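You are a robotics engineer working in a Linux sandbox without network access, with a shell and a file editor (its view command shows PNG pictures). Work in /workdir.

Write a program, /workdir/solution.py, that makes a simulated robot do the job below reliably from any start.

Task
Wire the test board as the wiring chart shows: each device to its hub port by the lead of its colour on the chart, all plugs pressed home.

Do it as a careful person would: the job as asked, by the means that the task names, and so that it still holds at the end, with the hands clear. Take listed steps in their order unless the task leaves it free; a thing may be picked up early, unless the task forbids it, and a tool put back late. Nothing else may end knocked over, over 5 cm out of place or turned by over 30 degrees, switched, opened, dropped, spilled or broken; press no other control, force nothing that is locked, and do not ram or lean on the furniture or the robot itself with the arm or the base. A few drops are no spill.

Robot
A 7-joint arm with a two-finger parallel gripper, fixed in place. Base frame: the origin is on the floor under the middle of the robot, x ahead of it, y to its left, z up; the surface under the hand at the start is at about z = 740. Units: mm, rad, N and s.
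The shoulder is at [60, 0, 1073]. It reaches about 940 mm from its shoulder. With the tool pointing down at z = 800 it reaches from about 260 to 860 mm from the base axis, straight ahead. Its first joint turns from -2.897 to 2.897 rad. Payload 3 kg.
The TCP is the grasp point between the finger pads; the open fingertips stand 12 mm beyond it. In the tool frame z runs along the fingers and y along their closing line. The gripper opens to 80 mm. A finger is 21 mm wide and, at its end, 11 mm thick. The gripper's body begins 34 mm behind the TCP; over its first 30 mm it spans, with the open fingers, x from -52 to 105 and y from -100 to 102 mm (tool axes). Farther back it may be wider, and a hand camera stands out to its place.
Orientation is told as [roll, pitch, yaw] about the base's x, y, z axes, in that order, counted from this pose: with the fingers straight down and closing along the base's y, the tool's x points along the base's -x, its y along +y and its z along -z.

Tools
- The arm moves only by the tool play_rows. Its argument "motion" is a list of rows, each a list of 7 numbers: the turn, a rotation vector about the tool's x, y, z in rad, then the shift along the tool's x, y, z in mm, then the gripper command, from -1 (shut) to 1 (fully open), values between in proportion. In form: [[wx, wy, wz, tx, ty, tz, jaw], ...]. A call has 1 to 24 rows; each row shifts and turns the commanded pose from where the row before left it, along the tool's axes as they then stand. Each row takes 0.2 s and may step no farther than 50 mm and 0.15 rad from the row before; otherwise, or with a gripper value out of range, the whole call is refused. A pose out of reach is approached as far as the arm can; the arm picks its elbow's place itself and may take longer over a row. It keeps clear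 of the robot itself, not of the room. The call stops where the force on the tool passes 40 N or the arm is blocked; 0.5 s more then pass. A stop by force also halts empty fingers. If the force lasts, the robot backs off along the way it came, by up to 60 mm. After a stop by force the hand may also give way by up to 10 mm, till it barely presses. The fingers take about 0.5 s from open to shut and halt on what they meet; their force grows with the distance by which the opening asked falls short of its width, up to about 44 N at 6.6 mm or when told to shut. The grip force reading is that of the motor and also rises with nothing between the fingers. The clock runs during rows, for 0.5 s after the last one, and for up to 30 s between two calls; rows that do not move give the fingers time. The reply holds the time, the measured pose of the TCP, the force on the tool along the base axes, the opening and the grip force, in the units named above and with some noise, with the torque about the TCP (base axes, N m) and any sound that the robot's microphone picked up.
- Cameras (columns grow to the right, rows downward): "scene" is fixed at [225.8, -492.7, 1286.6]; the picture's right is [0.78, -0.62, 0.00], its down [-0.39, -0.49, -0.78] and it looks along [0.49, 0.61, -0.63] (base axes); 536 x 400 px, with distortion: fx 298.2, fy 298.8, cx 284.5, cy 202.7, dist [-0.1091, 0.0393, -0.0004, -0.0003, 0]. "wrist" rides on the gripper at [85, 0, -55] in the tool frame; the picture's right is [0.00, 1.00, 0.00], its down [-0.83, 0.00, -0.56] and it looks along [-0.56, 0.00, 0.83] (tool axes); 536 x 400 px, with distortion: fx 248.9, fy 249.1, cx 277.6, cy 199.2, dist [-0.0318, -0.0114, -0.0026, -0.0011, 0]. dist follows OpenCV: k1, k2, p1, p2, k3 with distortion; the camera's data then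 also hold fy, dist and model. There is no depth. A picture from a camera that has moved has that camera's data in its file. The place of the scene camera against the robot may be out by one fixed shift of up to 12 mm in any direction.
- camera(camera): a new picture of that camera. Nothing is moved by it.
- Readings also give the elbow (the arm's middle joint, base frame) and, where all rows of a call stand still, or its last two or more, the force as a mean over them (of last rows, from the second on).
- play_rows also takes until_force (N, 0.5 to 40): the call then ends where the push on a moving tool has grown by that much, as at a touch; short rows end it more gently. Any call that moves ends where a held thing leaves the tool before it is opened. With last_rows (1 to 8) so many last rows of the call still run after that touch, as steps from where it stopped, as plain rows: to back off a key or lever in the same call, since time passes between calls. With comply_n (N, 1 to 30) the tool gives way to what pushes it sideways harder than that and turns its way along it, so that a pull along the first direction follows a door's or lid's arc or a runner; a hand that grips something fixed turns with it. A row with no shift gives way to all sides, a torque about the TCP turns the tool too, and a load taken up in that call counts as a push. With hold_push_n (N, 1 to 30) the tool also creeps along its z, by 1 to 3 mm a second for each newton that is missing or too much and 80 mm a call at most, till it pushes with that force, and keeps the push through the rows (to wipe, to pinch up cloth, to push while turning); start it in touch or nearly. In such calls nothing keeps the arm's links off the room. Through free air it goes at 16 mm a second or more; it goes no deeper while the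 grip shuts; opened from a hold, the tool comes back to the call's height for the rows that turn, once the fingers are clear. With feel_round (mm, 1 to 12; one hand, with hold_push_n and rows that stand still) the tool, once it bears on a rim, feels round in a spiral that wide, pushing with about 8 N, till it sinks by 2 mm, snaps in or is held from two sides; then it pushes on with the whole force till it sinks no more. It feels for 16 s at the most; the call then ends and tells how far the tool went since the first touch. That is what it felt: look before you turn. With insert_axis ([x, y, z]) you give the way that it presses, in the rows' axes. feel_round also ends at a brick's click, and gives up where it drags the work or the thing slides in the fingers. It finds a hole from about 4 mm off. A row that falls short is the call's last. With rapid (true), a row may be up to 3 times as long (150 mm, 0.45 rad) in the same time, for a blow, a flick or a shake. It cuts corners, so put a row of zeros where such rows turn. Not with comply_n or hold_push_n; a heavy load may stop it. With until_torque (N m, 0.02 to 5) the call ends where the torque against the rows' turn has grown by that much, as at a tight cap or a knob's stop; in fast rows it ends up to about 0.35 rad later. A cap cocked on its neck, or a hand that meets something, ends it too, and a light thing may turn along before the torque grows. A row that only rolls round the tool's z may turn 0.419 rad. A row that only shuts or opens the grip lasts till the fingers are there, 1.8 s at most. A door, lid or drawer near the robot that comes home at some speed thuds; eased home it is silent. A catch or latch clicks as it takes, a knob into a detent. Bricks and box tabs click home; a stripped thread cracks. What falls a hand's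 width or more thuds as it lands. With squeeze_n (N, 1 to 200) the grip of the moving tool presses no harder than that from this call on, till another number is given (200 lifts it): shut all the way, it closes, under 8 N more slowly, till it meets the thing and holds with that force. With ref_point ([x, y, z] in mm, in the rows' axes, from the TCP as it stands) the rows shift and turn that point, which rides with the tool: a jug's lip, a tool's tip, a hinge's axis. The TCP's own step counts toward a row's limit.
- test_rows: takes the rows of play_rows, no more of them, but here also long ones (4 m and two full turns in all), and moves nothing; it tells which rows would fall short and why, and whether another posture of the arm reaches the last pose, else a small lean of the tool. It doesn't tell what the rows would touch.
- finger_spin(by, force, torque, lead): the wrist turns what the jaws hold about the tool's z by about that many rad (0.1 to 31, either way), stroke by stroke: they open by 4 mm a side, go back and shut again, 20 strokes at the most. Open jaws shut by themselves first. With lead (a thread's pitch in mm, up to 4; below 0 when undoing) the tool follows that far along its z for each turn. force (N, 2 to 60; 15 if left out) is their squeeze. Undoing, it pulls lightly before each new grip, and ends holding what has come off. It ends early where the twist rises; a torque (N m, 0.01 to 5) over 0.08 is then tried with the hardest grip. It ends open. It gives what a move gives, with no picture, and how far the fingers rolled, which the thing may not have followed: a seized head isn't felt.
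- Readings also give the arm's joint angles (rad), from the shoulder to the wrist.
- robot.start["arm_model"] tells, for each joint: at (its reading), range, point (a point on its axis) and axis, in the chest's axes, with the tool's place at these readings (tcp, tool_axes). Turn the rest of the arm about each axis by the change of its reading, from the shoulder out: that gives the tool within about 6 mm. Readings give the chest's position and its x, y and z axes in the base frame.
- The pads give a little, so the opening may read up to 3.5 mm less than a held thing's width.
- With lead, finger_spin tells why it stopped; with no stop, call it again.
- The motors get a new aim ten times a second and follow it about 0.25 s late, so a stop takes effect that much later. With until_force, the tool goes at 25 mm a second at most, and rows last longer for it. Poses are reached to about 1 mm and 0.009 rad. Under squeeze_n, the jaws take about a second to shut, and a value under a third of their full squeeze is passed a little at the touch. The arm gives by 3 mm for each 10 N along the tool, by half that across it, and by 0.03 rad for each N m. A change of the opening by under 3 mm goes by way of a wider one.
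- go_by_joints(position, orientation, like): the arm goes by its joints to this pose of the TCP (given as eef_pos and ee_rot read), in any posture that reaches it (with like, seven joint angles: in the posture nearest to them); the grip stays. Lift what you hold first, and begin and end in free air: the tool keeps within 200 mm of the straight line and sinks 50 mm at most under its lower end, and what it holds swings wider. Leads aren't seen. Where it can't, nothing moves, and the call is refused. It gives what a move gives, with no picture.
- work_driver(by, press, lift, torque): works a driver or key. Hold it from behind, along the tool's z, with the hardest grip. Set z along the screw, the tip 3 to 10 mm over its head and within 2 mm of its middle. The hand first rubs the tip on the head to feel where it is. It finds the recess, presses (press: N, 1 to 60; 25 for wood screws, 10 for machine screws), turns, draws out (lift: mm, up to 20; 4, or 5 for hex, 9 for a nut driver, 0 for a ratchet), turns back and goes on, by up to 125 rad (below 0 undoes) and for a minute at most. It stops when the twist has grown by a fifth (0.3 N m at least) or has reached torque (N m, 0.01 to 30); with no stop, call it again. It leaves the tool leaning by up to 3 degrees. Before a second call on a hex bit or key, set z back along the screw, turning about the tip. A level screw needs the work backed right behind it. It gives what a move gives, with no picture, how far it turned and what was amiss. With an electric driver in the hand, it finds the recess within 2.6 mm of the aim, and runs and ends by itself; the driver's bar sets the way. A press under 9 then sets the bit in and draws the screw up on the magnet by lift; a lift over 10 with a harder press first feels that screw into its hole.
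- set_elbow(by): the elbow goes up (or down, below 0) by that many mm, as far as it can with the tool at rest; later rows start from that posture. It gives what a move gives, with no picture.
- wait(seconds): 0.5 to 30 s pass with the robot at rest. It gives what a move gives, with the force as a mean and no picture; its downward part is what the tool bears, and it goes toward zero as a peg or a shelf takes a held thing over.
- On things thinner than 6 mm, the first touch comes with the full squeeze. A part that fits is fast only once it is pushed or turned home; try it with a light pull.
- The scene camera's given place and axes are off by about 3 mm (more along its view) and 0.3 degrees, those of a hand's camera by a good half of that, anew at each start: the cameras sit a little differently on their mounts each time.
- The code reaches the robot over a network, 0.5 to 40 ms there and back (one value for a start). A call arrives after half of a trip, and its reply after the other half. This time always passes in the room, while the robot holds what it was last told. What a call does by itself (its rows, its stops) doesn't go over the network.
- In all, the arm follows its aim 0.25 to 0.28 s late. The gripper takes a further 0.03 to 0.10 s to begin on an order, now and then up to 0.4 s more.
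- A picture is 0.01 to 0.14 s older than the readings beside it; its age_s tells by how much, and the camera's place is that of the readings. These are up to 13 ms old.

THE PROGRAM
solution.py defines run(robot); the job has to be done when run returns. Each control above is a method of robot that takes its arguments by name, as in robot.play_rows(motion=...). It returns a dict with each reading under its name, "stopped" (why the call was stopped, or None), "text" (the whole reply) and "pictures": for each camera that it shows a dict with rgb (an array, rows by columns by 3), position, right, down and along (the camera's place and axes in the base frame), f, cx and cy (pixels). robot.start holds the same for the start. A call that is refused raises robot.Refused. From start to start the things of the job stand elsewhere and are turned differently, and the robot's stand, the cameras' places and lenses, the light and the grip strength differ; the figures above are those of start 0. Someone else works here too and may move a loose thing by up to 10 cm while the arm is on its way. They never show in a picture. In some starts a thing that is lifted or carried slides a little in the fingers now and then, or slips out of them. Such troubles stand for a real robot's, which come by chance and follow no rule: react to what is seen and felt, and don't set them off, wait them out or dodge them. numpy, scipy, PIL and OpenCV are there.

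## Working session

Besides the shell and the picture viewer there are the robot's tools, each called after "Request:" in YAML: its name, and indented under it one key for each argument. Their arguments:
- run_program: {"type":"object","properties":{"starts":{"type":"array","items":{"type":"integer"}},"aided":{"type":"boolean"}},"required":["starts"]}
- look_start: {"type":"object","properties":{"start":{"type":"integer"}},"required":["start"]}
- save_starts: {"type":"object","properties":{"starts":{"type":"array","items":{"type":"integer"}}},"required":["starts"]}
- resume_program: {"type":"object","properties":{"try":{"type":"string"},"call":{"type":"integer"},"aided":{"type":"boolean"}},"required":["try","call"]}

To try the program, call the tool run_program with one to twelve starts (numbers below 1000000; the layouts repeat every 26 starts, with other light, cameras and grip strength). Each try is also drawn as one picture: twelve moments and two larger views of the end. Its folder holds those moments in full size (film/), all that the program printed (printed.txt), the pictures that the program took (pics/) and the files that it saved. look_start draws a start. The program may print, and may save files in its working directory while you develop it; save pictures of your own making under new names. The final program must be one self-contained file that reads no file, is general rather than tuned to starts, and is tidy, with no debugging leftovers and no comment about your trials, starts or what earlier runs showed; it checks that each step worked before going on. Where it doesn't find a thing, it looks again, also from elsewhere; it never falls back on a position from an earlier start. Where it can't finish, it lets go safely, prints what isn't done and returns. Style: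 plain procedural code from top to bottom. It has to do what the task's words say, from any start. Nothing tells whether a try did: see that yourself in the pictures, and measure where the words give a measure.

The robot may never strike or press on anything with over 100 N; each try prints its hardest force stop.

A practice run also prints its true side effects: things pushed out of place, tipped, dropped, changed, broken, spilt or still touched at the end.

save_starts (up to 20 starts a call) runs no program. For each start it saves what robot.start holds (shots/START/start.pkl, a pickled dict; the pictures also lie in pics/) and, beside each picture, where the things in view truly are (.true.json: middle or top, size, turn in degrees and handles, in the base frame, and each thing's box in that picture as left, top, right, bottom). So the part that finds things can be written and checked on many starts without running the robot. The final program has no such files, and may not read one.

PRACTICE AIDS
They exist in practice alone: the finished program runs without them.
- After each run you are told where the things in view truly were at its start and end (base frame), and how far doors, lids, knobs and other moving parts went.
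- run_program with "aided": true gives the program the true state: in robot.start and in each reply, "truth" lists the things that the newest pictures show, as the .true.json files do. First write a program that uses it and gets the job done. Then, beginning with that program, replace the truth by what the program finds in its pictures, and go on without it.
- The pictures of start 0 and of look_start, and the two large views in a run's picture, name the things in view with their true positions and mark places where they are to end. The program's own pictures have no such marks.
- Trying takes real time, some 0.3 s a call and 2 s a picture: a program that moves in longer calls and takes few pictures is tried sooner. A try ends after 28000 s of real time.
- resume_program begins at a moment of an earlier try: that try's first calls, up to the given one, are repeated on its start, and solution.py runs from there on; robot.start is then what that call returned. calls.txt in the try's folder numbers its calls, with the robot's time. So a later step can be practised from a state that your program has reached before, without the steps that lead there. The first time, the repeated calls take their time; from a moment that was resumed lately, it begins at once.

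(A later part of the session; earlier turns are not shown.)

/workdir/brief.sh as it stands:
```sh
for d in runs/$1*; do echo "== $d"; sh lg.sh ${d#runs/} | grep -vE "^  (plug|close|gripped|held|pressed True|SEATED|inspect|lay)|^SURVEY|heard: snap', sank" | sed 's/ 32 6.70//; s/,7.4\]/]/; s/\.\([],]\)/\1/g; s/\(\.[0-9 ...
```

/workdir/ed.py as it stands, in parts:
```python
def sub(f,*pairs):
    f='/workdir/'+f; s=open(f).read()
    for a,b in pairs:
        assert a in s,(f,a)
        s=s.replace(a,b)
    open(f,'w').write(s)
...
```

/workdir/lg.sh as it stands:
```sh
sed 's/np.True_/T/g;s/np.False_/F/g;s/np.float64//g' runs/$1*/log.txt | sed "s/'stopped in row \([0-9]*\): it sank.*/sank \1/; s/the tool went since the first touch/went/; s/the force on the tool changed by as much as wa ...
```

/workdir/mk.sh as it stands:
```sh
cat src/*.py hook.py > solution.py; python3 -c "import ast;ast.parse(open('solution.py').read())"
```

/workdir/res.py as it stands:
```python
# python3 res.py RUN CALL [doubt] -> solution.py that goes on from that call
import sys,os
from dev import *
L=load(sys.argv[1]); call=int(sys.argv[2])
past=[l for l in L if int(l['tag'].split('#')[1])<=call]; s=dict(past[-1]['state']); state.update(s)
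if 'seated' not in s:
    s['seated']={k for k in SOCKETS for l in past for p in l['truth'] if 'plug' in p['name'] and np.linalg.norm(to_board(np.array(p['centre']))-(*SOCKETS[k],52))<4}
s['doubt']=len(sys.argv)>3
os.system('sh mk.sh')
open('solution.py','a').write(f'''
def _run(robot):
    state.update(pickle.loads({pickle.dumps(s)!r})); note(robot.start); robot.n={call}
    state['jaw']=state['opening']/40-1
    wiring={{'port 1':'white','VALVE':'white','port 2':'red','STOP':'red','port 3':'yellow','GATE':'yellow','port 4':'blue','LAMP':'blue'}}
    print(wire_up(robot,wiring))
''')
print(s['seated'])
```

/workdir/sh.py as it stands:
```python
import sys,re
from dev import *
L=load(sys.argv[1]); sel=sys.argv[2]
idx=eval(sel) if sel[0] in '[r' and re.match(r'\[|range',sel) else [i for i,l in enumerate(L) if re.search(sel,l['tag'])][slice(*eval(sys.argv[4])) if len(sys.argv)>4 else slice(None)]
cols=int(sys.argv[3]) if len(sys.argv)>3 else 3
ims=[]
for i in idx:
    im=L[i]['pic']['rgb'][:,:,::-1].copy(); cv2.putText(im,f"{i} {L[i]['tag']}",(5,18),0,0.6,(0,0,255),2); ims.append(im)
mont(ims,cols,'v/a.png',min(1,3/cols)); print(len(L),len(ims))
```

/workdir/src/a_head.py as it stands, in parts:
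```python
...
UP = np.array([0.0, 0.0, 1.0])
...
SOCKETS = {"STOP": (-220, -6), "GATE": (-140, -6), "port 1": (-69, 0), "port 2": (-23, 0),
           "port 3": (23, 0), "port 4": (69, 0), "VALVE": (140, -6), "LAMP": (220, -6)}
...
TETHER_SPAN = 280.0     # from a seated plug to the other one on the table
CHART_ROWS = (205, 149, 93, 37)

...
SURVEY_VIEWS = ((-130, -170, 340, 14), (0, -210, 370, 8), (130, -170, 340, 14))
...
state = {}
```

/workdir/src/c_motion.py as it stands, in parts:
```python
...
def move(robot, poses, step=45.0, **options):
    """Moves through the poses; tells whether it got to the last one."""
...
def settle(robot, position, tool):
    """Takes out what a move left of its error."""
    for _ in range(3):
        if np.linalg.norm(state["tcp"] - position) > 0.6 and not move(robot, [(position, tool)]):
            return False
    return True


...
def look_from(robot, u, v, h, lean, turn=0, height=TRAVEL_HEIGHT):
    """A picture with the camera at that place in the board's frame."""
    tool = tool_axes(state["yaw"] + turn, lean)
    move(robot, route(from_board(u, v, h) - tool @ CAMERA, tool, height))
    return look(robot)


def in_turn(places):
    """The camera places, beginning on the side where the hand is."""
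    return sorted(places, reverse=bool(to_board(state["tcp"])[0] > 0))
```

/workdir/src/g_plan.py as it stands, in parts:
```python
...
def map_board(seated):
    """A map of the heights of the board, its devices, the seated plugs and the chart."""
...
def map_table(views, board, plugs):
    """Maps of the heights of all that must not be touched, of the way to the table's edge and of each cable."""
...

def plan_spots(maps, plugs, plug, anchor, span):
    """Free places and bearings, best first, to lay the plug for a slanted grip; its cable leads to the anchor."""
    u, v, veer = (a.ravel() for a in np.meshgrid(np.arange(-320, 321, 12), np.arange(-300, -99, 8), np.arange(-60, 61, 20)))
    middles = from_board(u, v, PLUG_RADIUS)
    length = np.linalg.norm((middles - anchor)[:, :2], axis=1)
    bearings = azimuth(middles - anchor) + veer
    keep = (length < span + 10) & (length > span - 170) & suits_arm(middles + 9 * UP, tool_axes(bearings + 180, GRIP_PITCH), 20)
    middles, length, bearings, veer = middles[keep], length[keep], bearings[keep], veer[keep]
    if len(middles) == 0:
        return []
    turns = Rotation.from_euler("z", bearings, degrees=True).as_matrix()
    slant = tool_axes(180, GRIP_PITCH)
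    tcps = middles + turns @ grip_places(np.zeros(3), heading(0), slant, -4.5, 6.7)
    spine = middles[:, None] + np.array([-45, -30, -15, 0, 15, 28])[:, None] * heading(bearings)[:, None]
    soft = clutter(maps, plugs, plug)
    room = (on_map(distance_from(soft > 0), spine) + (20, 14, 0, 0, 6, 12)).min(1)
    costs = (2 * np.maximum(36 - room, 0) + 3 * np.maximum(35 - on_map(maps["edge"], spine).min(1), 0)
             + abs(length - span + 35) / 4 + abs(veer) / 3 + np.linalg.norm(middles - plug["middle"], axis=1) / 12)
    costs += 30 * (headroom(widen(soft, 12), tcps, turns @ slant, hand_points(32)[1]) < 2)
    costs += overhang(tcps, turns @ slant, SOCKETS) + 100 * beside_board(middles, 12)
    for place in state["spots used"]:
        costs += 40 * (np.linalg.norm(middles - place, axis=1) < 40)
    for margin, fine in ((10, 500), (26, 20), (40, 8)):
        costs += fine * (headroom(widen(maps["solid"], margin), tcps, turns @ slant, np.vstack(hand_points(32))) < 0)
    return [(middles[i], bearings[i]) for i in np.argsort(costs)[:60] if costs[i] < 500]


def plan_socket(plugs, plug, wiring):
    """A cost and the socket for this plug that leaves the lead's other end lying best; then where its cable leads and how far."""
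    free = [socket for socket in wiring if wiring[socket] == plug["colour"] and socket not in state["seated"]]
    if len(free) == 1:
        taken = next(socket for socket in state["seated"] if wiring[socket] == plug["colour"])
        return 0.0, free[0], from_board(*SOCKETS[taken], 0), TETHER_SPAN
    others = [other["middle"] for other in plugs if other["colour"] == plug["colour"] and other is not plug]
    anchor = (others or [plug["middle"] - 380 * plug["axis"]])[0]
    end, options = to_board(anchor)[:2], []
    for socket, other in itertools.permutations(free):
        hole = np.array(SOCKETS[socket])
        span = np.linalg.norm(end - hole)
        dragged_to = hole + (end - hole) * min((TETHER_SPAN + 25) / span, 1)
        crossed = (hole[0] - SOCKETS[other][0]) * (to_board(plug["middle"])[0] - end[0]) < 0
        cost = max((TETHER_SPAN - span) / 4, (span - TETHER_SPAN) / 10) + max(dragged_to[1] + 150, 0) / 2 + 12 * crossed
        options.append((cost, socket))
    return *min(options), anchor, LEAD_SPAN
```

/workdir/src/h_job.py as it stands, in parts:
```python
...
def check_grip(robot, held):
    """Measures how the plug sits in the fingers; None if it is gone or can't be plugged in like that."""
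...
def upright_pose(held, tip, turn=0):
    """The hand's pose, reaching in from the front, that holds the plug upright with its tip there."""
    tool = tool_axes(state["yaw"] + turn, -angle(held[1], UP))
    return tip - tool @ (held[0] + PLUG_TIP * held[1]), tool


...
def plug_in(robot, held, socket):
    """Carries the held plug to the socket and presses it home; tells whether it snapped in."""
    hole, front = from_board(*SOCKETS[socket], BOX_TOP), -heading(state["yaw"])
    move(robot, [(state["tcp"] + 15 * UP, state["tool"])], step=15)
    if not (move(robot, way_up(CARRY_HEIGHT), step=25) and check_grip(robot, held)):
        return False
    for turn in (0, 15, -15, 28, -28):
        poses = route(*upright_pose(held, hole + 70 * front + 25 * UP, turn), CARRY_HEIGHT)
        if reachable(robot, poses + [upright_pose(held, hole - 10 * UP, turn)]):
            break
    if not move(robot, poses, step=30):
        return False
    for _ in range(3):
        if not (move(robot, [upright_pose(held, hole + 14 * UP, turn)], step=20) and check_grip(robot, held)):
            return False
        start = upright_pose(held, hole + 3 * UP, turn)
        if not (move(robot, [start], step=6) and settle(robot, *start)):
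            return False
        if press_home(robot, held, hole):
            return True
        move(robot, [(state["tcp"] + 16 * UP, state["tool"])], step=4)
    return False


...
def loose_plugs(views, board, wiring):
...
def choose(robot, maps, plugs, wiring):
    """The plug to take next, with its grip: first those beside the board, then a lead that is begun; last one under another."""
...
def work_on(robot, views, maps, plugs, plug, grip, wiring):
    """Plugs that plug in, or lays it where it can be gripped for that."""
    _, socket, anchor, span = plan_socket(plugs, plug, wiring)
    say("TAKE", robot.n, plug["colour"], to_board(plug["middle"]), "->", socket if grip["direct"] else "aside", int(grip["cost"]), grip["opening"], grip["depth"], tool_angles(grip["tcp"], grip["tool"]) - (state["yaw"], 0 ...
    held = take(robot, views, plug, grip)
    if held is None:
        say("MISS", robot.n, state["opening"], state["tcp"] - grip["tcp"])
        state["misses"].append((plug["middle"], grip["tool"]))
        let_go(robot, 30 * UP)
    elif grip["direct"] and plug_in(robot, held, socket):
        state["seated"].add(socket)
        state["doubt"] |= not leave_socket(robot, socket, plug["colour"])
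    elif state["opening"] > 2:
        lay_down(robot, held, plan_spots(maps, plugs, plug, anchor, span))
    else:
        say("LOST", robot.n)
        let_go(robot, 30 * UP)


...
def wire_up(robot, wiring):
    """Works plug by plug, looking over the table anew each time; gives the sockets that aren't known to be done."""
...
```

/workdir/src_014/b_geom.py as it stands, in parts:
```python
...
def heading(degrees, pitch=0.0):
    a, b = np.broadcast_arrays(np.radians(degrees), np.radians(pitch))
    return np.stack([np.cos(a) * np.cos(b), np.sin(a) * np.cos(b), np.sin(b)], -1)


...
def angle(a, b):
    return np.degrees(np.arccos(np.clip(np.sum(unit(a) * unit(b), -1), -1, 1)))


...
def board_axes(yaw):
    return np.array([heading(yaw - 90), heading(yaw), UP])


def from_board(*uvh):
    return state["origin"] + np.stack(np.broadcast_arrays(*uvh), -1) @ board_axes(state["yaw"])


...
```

View /workdir/v/a.png

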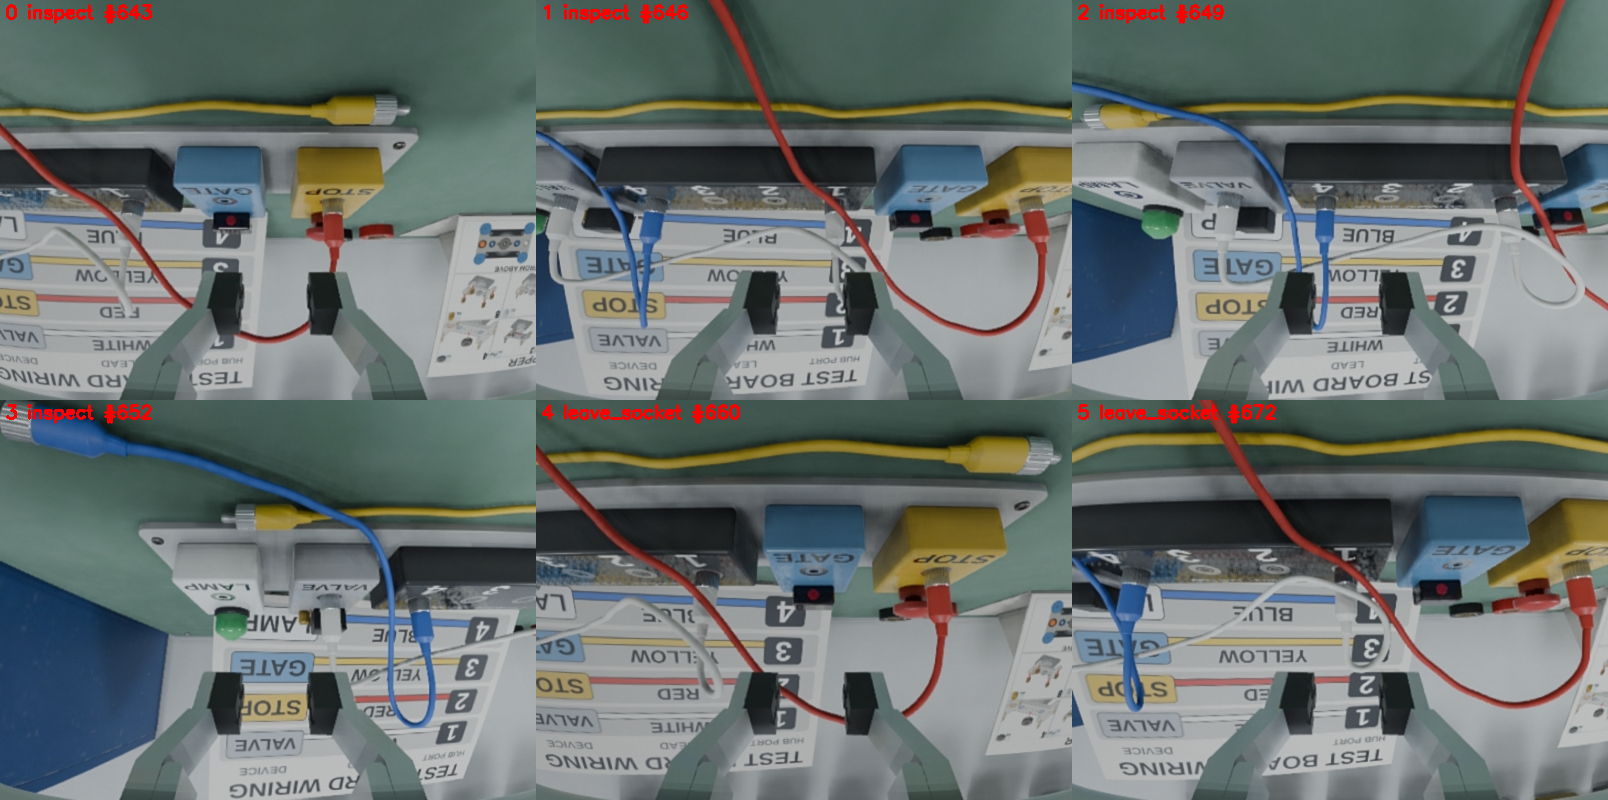

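```bash
cd /workdir && sh brief.sh 017 | tail -n +18 | cut -c1-130; python3 sh.py 017 "check_grip" 3 "(1,10)"
```

```text
   # 762 play_rows ['went: [-0, -0, -1]', sank 24
  pressed False [-0,-0,-4]
  rocked False [-0,0,-7]
   off 764 [0,0,-8] 0.01 [0.162, 1.107, 0.876, 1.716, -2.34, 0.564, 1.735]
   # 771 play_rows ['went: [-0, 0, -3]', sank 24
  pressed False [-0,0,-6]
  rocked False [-0,0,-7]
   off 773 [0,0,-8] 0.01 [0.178, 1.094, 0.866, 1.712, -2.292, 0.571, 1.731]
TAKE 791 red [-79,-215] -> port 2 2 [-3,48,0]
   # 817 play_rows ['went: [-0, 0, -2]', sank 24
  pressed False [-0,-0,-5]
  rocked False [-0,-0,-7]
   off 819 [0,0,-12] 0.01 [0.262, 1.033, 0.763, 1.684, -2.147, 0.503, 1.691]
   # 828 play_rows ['went: [-0, -0, -2]', sank 24
  pressed False [-0,-0,-5]
  rocked False [-0,-0,-7]
   off 830 [0,-0,-9] 0.01 [0.255, 1.028, 0.759, 1.684, -2.182, 0.471, 1.724]
   # 839 play_rows ['went: [-1, -1, -5]', sank 16
  pressed False [-0,-0,-6]
  rocked False [-0,-0,-7]
   off 841 [2,0,-7] 0.00 [0.271, 1.019, 0.74, 1.674, -2.145, 0.457, 1.693]
TAKE 859 red [-126,-231] -> port 2 3 [-11,48,0]
   # 881 play_rows ['went: [-0, -1, -4]', sank 24
  pressed False [0,-0,-6]
  rocked False [-0,-0,-7]
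   off 883 [0,0,-9] 0.01 [0.279, 1.012, 0.723, 1.676, -2.173, 0.431, 1.747]
   # 890 play_rows ['went: [-0, -0, -3]', sank 24
  pressed False [-0,-0,-6]
  rocked False [0,-0,-7]
   off 892 [0,0,-8] 0.01 [0.291, 1, 0.716, 1.684, -2.22, 0.457, 1.791]
   # 901 play_rows ['went: [-0, -0, -2]', sank 24
  pressed False [0,-0,-5]
  rocked False [-0,-0,-7]
   off 903 [-0,0,-8] 0.01 [0.288, 1.002, 0.716, 1.682, -2.232, 0.449, 1.812]
TAKE 921 red [-202,-221] -> port 2 4 [-31,48,0]
   # 944 play_rows ['went: [-0, 0, -1]', sank 24
  pressed False [-0,1,-3]
  rocked False [-0,1,-5]
   off 946 [0,0,-8] 0.01 [0.288, 1.009, 0.724, 1.672, -2.087, 0.452, 1.646]
   # 952 play_rows ['went: [0, 1, -1]', sank 24
  pressed False [-0,1,-4]
  rocked False [-0,1,-6]
   off 954 [0,0,-9] 0.01 [0.302, 1.002, 0.707, 1.667, -2.084, 0.447, 1.653]
   # 963 play_rows ['went: [-0, -0, -1]', sank 24
  pressed False [-0,0,-4]
  rocked False [-0,0,-7]
   off 965 [-0,0,-8] 0.01 [0.297, 1.002, 0.716, 1.677, -2.199, 0.461, 1.772]
TAKE 983 red [-246,-229] -> port 2 5 [-48,48,0]
   # 1005 play_rows ['went: [-0, -0, -2]', sank 24
  pressed False [-0,-0,-5]
  rocked False [-0,-0,-7]
   off 1007 [0,0,-7] 0.01 [0.225, 1.052, 0.799, 1.689, -2.161, 0.499, 1.672]
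   # 1016 play_rows ['went: [-1, -2, -3]', sank 24
  pressed False [0,-1,-6]
  rocked False [-0,-0,-7]
   off 1018 [0,0,-8] 0.01 [0.213, 1.058, 0.806, 1.698, -2.279, 0.494, 1.778]
   # 1027 play_rows ['went: [-0, -0, -4]', sank 24
  pressed False [-0,-0,-6]
  rocked False [-0,-0,-7]
   off 1029 [0,0,-11] 0.01 [0.26, 1.037, 0.759, 1.674, -2, 0.478, 1.644]
TAKE 1047 red [-237,-187] -> port 2 4 [-46,48,0]
   # 1072 play_rows ['went: [-1, -1, -3]', sank 24
  pressed False [-0,-0,-6]
  rocked False [-0,0,-7]
   off 1074 [0,0,-8] 0.01 [0.288, 1.004, 0.726, 1.691, -2.225, 0.483, 1.805]
   # 1081 play_rows ['went: [-0, -0, -1]', sank 24
  pressed False [-0,0,-4]
  rocked False [-0,0,-6]
   off 1083 [0,0,-9] 0.01 [0.286, 1.004, 0.723, 1.684, -2.234, 0.463, 1.805]
   # 1085 play_rows ['stopped in row 1: the held thing left the tool'] [0, 0, -1] [0.279, 0.981, 0.728, 1, -2.225, 0.459, 1.806]
LOST 1085
TAKE 1097 blue [262,-119] -> aside 66 [69,0,0]
TAKE 1123 blue [231,-201] -> LAMP 0 [32,48,0]
   # 1160 play_rows ['out of reach, approached as far as the arm can: row 5 (row 5: the arm is stretched; short by 22.0 mm and 0.0
   off 1160 [14,-14,3] 0.01 [1.134, 1.236, 0.887, 0.417, -0.674, 1.817, 0.695]
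   # 1161 play_rows ['out of reach, approached as far as the arm can: row 1 (row 1: the arm is stretched; short by 21.0 mm and 0.0
   off 1161 [14,-14,2] 0.01 [1.119, 1.223, 0.887, 0.452, -0.667, 1.803, 0.702]
   # 1164 play_rows ['out of reach, approached as far as the arm can: row 1 (row 1: the arm is stretched; short by 29.0 mm and 0.0
   off 1164 [-139,19,67] 0.13 [1.11, 1.197, 0.794, 0.489, -0.574, 1.782, 0.681]
   # 1165 play_rows ['out of reach, approached as far as the arm can: row 1 (row 1: the arm is stretched; short by 30.0 mm and 0.0
   off 1165 [-131,16,62] 0.12 [1.112, 1.215, 0.789, 0.459, -0.576, 1.794, 0.661]
   # 1174 play_rows ['out of reach, approached as far as the arm can: row 4 (row 4: the arm is stretched; short by 21.0 mm and 0.0
   off 1174 [-10,-9,38] 0.04 [0.688, 1.241, 0.859, 0.503, -0.695, 1.923, 0.29]
   # 1175 play_rows ['out of reach, approached as far as the arm can: row 1 (row 1: the arm is stretched; short by 39.0 mm and 0.0
   off 1175 [-10,-10,35] 0.03 [0.71, 1.251, 0.819, 0.464, -0.667, 1.934, 0.272]
   # 1181 play_rows ['out of reach, approached as far as the arm can: row 3 (row 3: the arm is stretched; short by 7.0 mm and 0.0 
   off 1181 [-4,1,28] 0.01 [0.471, 1.22, 0.744, 0.52, -0.679, 1.899, 0.028]
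82 9
```

View /workdir/v/a.png

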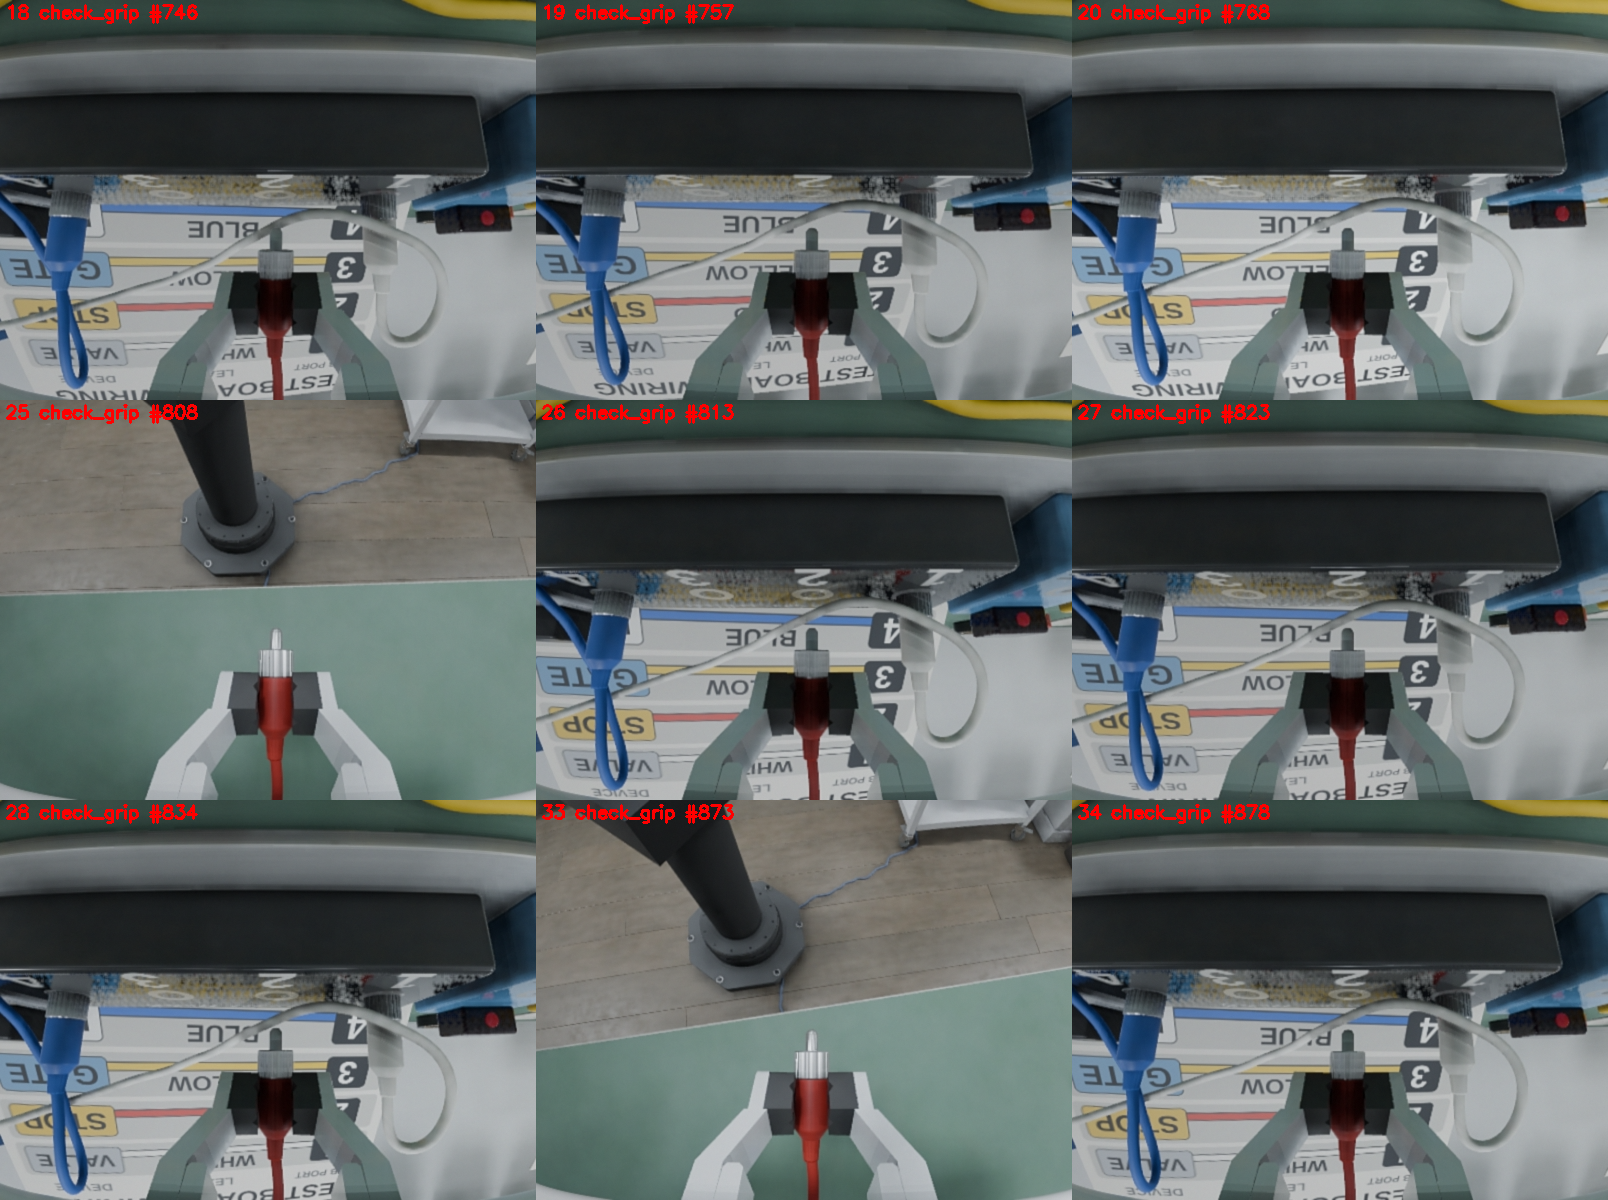

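```bash
cd /workdir && python3 - <<'E'
from ed import *
sub('src/g_plan.py',("+ 12 * crossed","+ 150 * crossed"),
("""    \"\"\"A cost and the socket for this plug that leaves the lead's other end lying best; then where its cable leads and how far.\"\"\"""",
"""    \"\"\"A cost and the socket for this plug, then where its cable leads and how far.

    The other end should be left lying well, and the ends must not cross: that twists the cable into a low loop.
    \"\"\""""),
("def plan_spots(maps, plugs, plug, anchor, span):","def plan_spots(maps, plugs, plug, socket, anchor, span):"),
("""    for place in state["spots used"]:
""","""    if span == TETHER_SPAN:
        costs += angle(heading(bearings), from_board(*SOCKETS[socket], 0) - anchor) / 3
    for place in state["spots used"]:
"""))
sub('src/h_job.py',("plan_spots(maps, plugs, plug, anchor, span)","plan_spots(maps, plugs, plug, socket, anchor, span)"),
("""    for _ in range(3):
        if not (move(robot, [upright_pose(held, hole + 14 * UP, turn)], step=20) and check_grip(robot, held)):
            return False
        start = upright_pose(held, hole + 3 * UP, turn)
        if not (move(robot, [start], step=6) and settle(robot, *start)):
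            return False
""","""    for sweep in SWEEPS:
        if not (move(robot, [upright_pose(held, hole + 14 * UP, turn)], step=20) and check_grip(robot, held)):
            return False
        poses = [upright_pose(held, hole + np.array(offset) @ board_axes(state["yaw"]), turn) for offset in sweep]
        if not (move(robot, poses, step=6) and settle(robot, *poses[-1])):
            return False
"""))
sub('src/a_head.py',("CHART_ROWS =","""# Ways of the plug's tip to a hole: straight down, then ways that push a cable off it to the back or to the front.
SWEEPS = (((0, 0, 3),), ((0, -30, 14), (0, -30, 2.5), (0, 11, 2.5), (0, 0, 3)),
          ((0, 11, 14), (0, 11, 2.5), (0, -30, 2.5), (0, 0, 3)))
CHART_ROWS ="""))
sub('res.py',("s['doubt']=len(sys.argv)>3","s['doubt']=False; code=sys.argv[3] if len(sys.argv)>3 else 'print(wire_up(robot,wiring))'"),("    print(wire_up(robot,wiring))\n","    {code}\n"))
open('hook.py','a').write('''def rounds(robot,wiring,n):
    for _ in range(n):
        views = [look_from(robot, *place) for place in in_turn(SURVEY_VIEWS)]
        board = map_board(state["seated"]); plugs = loose_plugs(views, board, wiring); maps = map_table(views, board, plugs)
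        plug, grip = choose(robot, maps, plugs, wiring)
        if plug is not None: work_on(robot, views, maps, plugs, plug, grip, wiring)
''')
E
python3 res.py 014_start0 640 "state['seated']={'STOP','VALVE','port 1','port 4'}; rounds(robot,wiring,1)"
```

```text
{'port 2', 'GATE', 'port 3', 'STOP', 'port 1', 'port 4', 'VALVE', 'LAMP'}
```

Request:
resume_program:
  try: "014_start0"
  call: 640
  aided: true

```text
start 0: the program ran to its end; ended at 981 s after 42 calls; force stops 0; side effects: none; picture: runs/018_start0/film.png
truly, at the start (base frame, mm): red lead middle [497.0, 428.0, 751.0]; red plug middle [456.0, 622.0, 784.0], turned 17.0 degrees; red plug middle [581.0, 246.0, 747.0], turned 34.0 degrees; yellow lead middle [442.0, 553.0, 743.0]; yellow plug middle [293.0, 692.0, 747.0], turned 48.0 degrees; yellow plug middle [589.0, 411.0, 747.0], turned 46.0 degrees; white lead middle [353.0, 432.0, 743.0]; white plug middle [217.0, 584.0, 747.0], turned 42.0 degrees; white plug middle [488.0, 279.0, 747.0], turned 42.0 degrees; blue lead middle [446.0, 469.0, 745.0]; blue plug middle [299.0, 610.0, 747.0], turned 45.0 degrees; blue plug middle [588.0, 323.0, 747.0], turned 38.0 degrees; wiring chart middle [684.0, 689.0, 873.0], turned -55.0 degrees
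truly, at the end (base frame, mm): red lead middle [424.0, 663.0, 847.0]; red plug middle [486.0, 603.0, 792.0], turned 23.0 degrees; red plug middle [342.0, 737.0, 793.0], turned -111.0 degrees; yellow lead middle [442.0, 553.0, 743.0]; yellow plug middle [293.0, 692.0, 747.0], turned 48.0 degrees; yellow plug middle [589.0, 411.0, 747.0], turned 46.0 degrees; white lead middle [512.0, 588.0, 821.0]; white plug middle [597.0, 484.0, 792.0], turned 71.0 degrees; white plug middle [453.0, 636.0, 792.0], turned -113.0 degrees; blue lead middle [566.0, 479.0, 790.0]; blue plug middle [551.0, 538.0, 792.0], turned 67.0 degrees; blue plug middle [604.0, 316.0, 747.0], turned 22.0 degrees; wiring chart middle [684.0, 689.0, 873.0], turned -55.0 degrees; suction cup middle [187.0, 768.0, 753.0], turned 45.0 degrees; buffer sleeve middle [106.0, 707.0, 752.0], turned 45.0 degrees; suction cup middle [142.0, 812.0, 753.0], turned 45.0 degrees
```

```bash
cd /workdir && sh lg.sh 018 | cut -c1-150
```

```text
  plug red [-6.2,-169.3,7.4] -71 flat 1.07 buried 0 0.00 port 2 [(2, T)]
  plug yellow [-222.1,-73.2,7.4] 182 flat 0.99 buried 1 50.87 GATE []
  plug yellow [185.5,-62.7,7.4] 2 flat 0.98 buried 1 44.44 port 3 [(305, F)]
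  plug blue [263.1,-119.5,7.4] -25 flat 0.90 buried 0 0.00 LAMP [(66, F)]
TAKE 650 red [-6.2,-169.3,7.4] -> port 2 2 32 6.70 [18.8,44.,0.]
  close 1.04 [0.4,0.2,0.] 0.44 err[0.5, -0.2, 0.7] tilt90
  gripped 12.50 [0.2,-0.6,-0.8]
  held [-4.9,-0.6,9.8] 46.25 0.50 true[-2.9, -0.3, 9.5] tilt89 lean44
  held [-3.5,0.,9.3] 43.70 0.56 true[-3.6, 0.5, 9.6] tilt1 lean-45
   # 677 play_rows ['went: [-0.2, -0.1, -6.1]', 'heard: snap', sank 16
  pressed True [-0.,-0.1,-9.8]
  SEATED port 2 [0.1, 0.76, 1.0, 0.42]
```

```bash
cd /workdir && sh mk.sh
```

```text
(no output)
```

Request:
run_program:
  starts: [0,7,2,4,6,17]
  aided: true

```text
start 0: the program ran to its end; ended at 1192 s after 768 calls; force stops 0; side effects: none; picture: runs/019_start0/film.png
truly, at the start (base frame, mm): red lead middle [497.0, 428.0, 751.0]; red plug middle [456.0, 622.0, 784.0], turned 17.0 degrees; red plug middle [581.0, 246.0, 747.0], turned 34.0 degrees; yellow lead middle [442.0, 553.0, 743.0]; yellow plug middle [293.0, 692.0, 747.0], turned 48.0 degrees; yellow plug middle [589.0, 411.0, 747.0], turned 46.0 degrees; white lead middle [353.0, 432.0, 743.0]; white plug middle [217.0, 584.0, 747.0], turned 42.0 degrees; white plug middle [488.0, 279.0, 747.0], turned 42.0 degrees; blue lead middle [446.0, 469.0, 745.0]; blue plug middle [299.0, 610.0, 747.0], turned 45.0 degrees; blue plug middle [588.0, 323.0, 747.0], turned 38.0 degrees; wiring chart middle [684.0, 689.0, 873.0], turned -55.0 degrees
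truly, at the end (base frame, mm): red lead middle [445.0, 684.0, 880.0]; red plug middle [342.0, 738.0, 792.0], turned 112.0 degrees; red plug middle [486.0, 603.0, 792.0], turned 166.0 degrees; yellow lead middle [492.0, 609.0, 853.0]; yellow plug middle [398.0, 681.0, 792.0], turned 67.0 degrees; yellow plug middle [519.0, 571.0, 793.0], turned -156.0 degrees; white lead middle [531.0, 576.0, 888.0]; white plug middle [453.0, 636.0, 792.0], turned 111.0 degrees; white plug middle [597.0, 483.0, 792.0], turned -112.0 degrees; blue lead middle [617.0, 489.0, 898.0]; blue plug middle [551.0, 538.0, 792.0], turned 23.0 degrees; blue plug middle [654.0, 427.0, 792.0], turned -112.0 degrees; wiring chart middle [684.0, 689.0, 873.0], turned -55.0 degrees; suction cup middle [187.0, 768.0, 753.0], turned 45.0 degrees; buffer sleeve middle [106.0, 707.0, 752.0], turned 45.0 degrees
The board is wired.

start 7: the program ran to its end; ended at 639 s after 456 calls; force stops 0; side effects: none; picture: runs/019_start7/film.png
truly, at the start (base frame, mm): red lead middle [399.0, 438.0, 747.0]; red plug middle [218.0, 453.0, 747.0], turned 112.0 degrees; red plug middle [537.0, 305.0, 747.0], turned -144.0 degrees; yellow lead middle [320.0, 614.0, 743.0]; yellow plug middle [178.0, 760.0, 747.0], turned 44.0 degrees; yellow plug middle [461.0, 467.0, 747.0], turned 44.0 degrees; white lead middle [310.0, 434.0, 743.0]; white plug middle [145.0, 554.0, 747.0], turned 54.0 degrees; white plug middle [475.0, 314.0, 747.0], turned 54.0 degrees; blue lead middle [261.0, 543.0, 743.0]; blue plug middle [110.0, 680.0, 747.0], turned 48.0 degrees; blue plug middle [411.0, 406.0, 747.0], turned 48.0 degrees
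truly, at the end (base frame, mm): red lead middle [301.0, 618.0, 791.0]; red plug middle [217.0, 468.0, 747.0], turned 153.0 degrees; red plug middle [380.0, 639.0, 792.0], turned 159.0 degrees; yellow lead middle [351.0, 681.0, 893.0]; yellow plug middle [292.0, 716.0, 792.0], turned 113.0 degrees; yellow plug middle [412.0, 606.0, 792.0], turned -112.0 degrees; white lead middle [310.0, 434.0, 743.0]; white plug middle [145.0, 554.0, 747.0], turned 54.0 degrees; white plug middle [475.0, 314.0, 747.0], turned 54.0 degrees; blue lead middle [261.0, 543.0, 743.0]; blue plug middle [110.0, 680.0, 747.0], turned 48.0 degrees; blue plug middle [411.0, 406.0, 747.0], turned 48.0 degrees; wiring chart middle [557.0, 779.0, 873.0], turned -34.0 degrees; suction cup middle [81.0, 803.0, 753.0], turned 45.0 degrees
Not done: no plug is known to sit home in LAMP, STOP, VALVE, port 1, port 4

start 2: the program ran to its end; ended at 570 s after 436 calls; force stops 0; side effects: none; picture: runs/019_start2/film.png
truly, at the start (base frame, mm): red lead middle [462.0, 357.0, 743.0]; red plug middle [308.0, 486.0, 747.0], turned 45.0 degrees; red plug middle [613.0, 223.0, 747.0], turned 42.0 degrees; yellow lead middle [368.0, 493.0, 743.0]; yellow plug middle [199.0, 608.0, 747.0], turned 56.0 degrees; yellow plug middle [536.0, 378.0, 747.0], turned 56.0 degrees; white lead middle [243.0, 441.0, 743.0]; white plug middle [101.0, 587.0, 747.0], turned 44.0 degrees; white plug middle [385.0, 294.0, 747.0], turned 44.0 degrees; blue lead middle [419.0, 414.0, 745.0]; blue plug middle [287.0, 570.0, 748.0], turned 37.0 degrees; blue plug middle [551.0, 260.0, 747.0], turned 43.0 degrees
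truly, at the end (base frame, mm): red lead middle [462.0, 357.0, 743.0]; red plug middle [307.0, 487.0, 747.0], turned 44.0 degrees; red plug middle [613.0, 223.0, 747.0], turned 41.0 degrees; yellow lead middle [469.0, 588.0, 886.0]; yellow plug middle [399.0, 611.0, 792.0], turned 68.0 degrees; yellow plug middle [518.0, 499.0, 793.0], turned -113.0 degrees; white lead middle [465.0, 466.0, 807.0]; white plug middle [277.0, 488.0, 751.0], turned 84.0 degrees; white plug middle [597.0, 413.0, 792.0], turned -113.0 degrees; blue lead middle [613.0, 417.0, 898.0]; blue plug middle [551.0, 467.0, 792.0], turned 67.0 degrees; blue plug middle [653.0, 356.0, 792.0], turned -158.0 degrees; wiring chart middle [652.0, 641.0, 873.0], turned -51.0 degrees
truly, parts that move: top tool cabinet drawer slides from 0 (shut) to 375 (open) mm: 0 at the start, 0 to 0 on the way, 0 at the end
Not done: no plug is known to sit home in STOP, port 1, port 2

start 4: the program ran to its end; ended at 102 s after 133 calls; force stops 0; side effects: none; picture: runs/019_start4/film.png
truly, at the start (base frame, mm): red lead middle [283.0, 490.0, 743.0]; red plug middle [142.0, 637.0, 747.0], turned 44.0 degrees; red plug middle [424.0, 343.0, 747.0], turned 44.0 degrees; yellow lead middle [443.0, 422.0, 743.0]; yellow plug middle [296.0, 563.0, 747.0], turned 46.0 degrees; yellow plug middle [590.0, 280.0, 747.0], turned 46.0 degrees; white lead middle [335.0, 386.0, 743.0]; white plug middle [179.0, 518.0, 747.0], turned 50.0 degrees; white plug middle [490.0, 254.0, 747.0], turned 50.0 degrees; blue lead middle [309.0, 501.0, 744.0]; blue plug middle [183.0, 654.0, 747.0], turned 47.0 degrees; blue plug middle [356.0, 313.0, 747.0], turned -10.0 degrees; wiring chart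 middle [589.0, 669.0, 873.0], turned -45.0 degrees
truly, at the end (base frame, mm): red lead middle [283.0, 490.0, 743.0]; red plug middle [142.0, 637.0, 747.0], turned 44.0 degrees; red plug middle [424.0, 343.0, 747.0], turned 44.0 degrees; yellow lead middle [443.0, 422.0, 743.0]; yellow plug middle [296.0, 563.0, 747.0], turned 46.0 degrees; yellow plug middle [590.0, 280.0, 747.0], turned 46.0 degrees; white lead middle [335.0, 386.0, 743.0]; white plug middle [179.0, 518.0, 747.0], turned 50.0 degrees; white plug middle [490.0, 254.0, 747.0], turned 50.0 degrees; blue lead middle [309.0, 501.0, 744.0]; blue plug middle [183.0, 654.0, 747.0], turned 47.0 degrees; blue plug middle [356.0, 313.0, 747.0], turned -10.0 degrees; wiring chart middle [589.0, 669.0, 873.0], turned -45.0 degrees; suction cup middle [151.0, 733.0, 753.0], turned 45.0 degrees; buffer sleeve middle [71.0, 672.0, 752.0], turned 45.0 degrees
Not done: no plug is known to sit home in GATE, LAMP, STOP, VALVE, port 1, port 2, port 3, port 4

start 6: the program ran to its end; ended at 755 s after 522 calls; force stops 0; side effects: none; picture: runs/019_start6/film.png
truly, at the start (base frame, mm): red lead middle [534.0, 505.0, 743.0]; red plug middle [363.0, 612.0, 747.0], turned 70.0 degrees; red plug middle [679.0, 364.0, 747.0], turned 43.0 degrees; yellow lead middle [460.0, 613.0, 743.0]; yellow plug middle [311.0, 752.0, 747.0], turned 45.0 degrees; yellow plug middle [599.0, 466.0, 747.0], turned 34.0 degrees; white lead middle [455.0, 408.0, 743.0]; white plug middle [311.0, 552.0, 747.0], turned 45.0 degrees; white plug middle [599.0, 264.0, 747.0], turned 45.0 degrees; blue lead middle [436.0, 511.0, 743.0]; blue plug middle [292.0, 655.0, 747.0], turned 45.0 degrees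; blue plug middle [580.0, 367.0, 747.0], turned 45.0 degrees
truly, at the end (base frame, mm): red lead middle [472.0, 685.0, 861.0]; red plug middle [377.0, 773.0, 792.0], turned 114.0 degrees; red plug middle [521.0, 639.0, 792.0], turned 160.0 degrees; yellow lead middle [507.0, 694.0, 887.0]; yellow plug middle [434.0, 717.0, 792.0], turned 67.0 degrees; yellow plug middle [554.0, 606.0, 792.0], turned -68.0 degrees; white lead middle [559.0, 605.0, 889.0]; white plug middle [489.0, 672.0, 792.0], turned 112.0 degrees; white plug middle [632.0, 519.0, 792.0], turned -112.0 degrees; blue lead middle [565.0, 536.0, 798.0]; blue plug middle [386.0, 593.0, 747.0], turned 73.0 degrees; blue plug middle [688.0, 462.0, 792.0], turned -113.0 degrees; wiring chart middle [787.0, 745.0, 873.0], turned -48.0 degrees
Not done: no plug is known to sit home in port 4

start 17: the program ran to its end; ended at 846 s after 588 calls; force stops 0; side effects: none; picture: runs/019_start17/film.png
truly, at the start (base frame, mm): red lead middle [532.0, 369.0, 743.0]; red plug middle [403.0, 527.0, 747.0], turned 39.0 degrees; red plug middle [661.0, 211.0, 747.0], turned 39.0 degrees; yellow lead middle [483.0, 497.0, 743.0]; yellow plug middle [350.0, 651.0, 747.0], turned 42.0 degrees; yellow plug middle [635.0, 365.0, 748.0], turned 55.0 degrees; white lead middle [387.0, 450.0, 743.0]; white plug middle [284.0, 626.0, 747.0], turned 30.0 degrees; white plug middle [490.0, 274.0, 747.0], turned 30.0 degrees; blue lead middle [537.0, 383.0, 746.0]; blue plug middle [374.0, 323.0, 747.0], turned 137.0 degrees; blue plug middle [695.0, 293.0, 747.0], turned 43.0 degrees
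truly, at the end (base frame, mm): red lead middle [509.0, 579.0, 839.0]; red plug middle [413.0, 667.0, 792.0], turned 158.0 degrees; red plug middle [556.0, 532.0, 792.0], turned -112.0 degrees; yellow lead middle [573.0, 499.0, 811.0]; yellow plug middle [469.0, 610.0, 792.0], turned 23.0 degrees; yellow plug middle [676.0, 337.0, 753.0], turned 4.0 degrees; white lead middle [611.0, 488.0, 888.0]; white plug middle [524.0, 565.0, 792.0], turned 67.0 degrees; white plug middle [667.0, 412.0, 792.0], turned -157.0 degrees; blue lead middle [681.0, 393.0, 804.0]; blue plug middle [622.0, 467.0, 792.0], turned 23.0 degrees; blue plug middle [724.0, 356.0, 792.0], turned -71.0 degrees; suction cup middle [257.0, 697.0, 753.0], turned 45.0 degrees; buffer sleeve middle [177.0, 636.0, 752.0], turned 45.0 degrees
Not done: no plug is known to sit home in port 3
```

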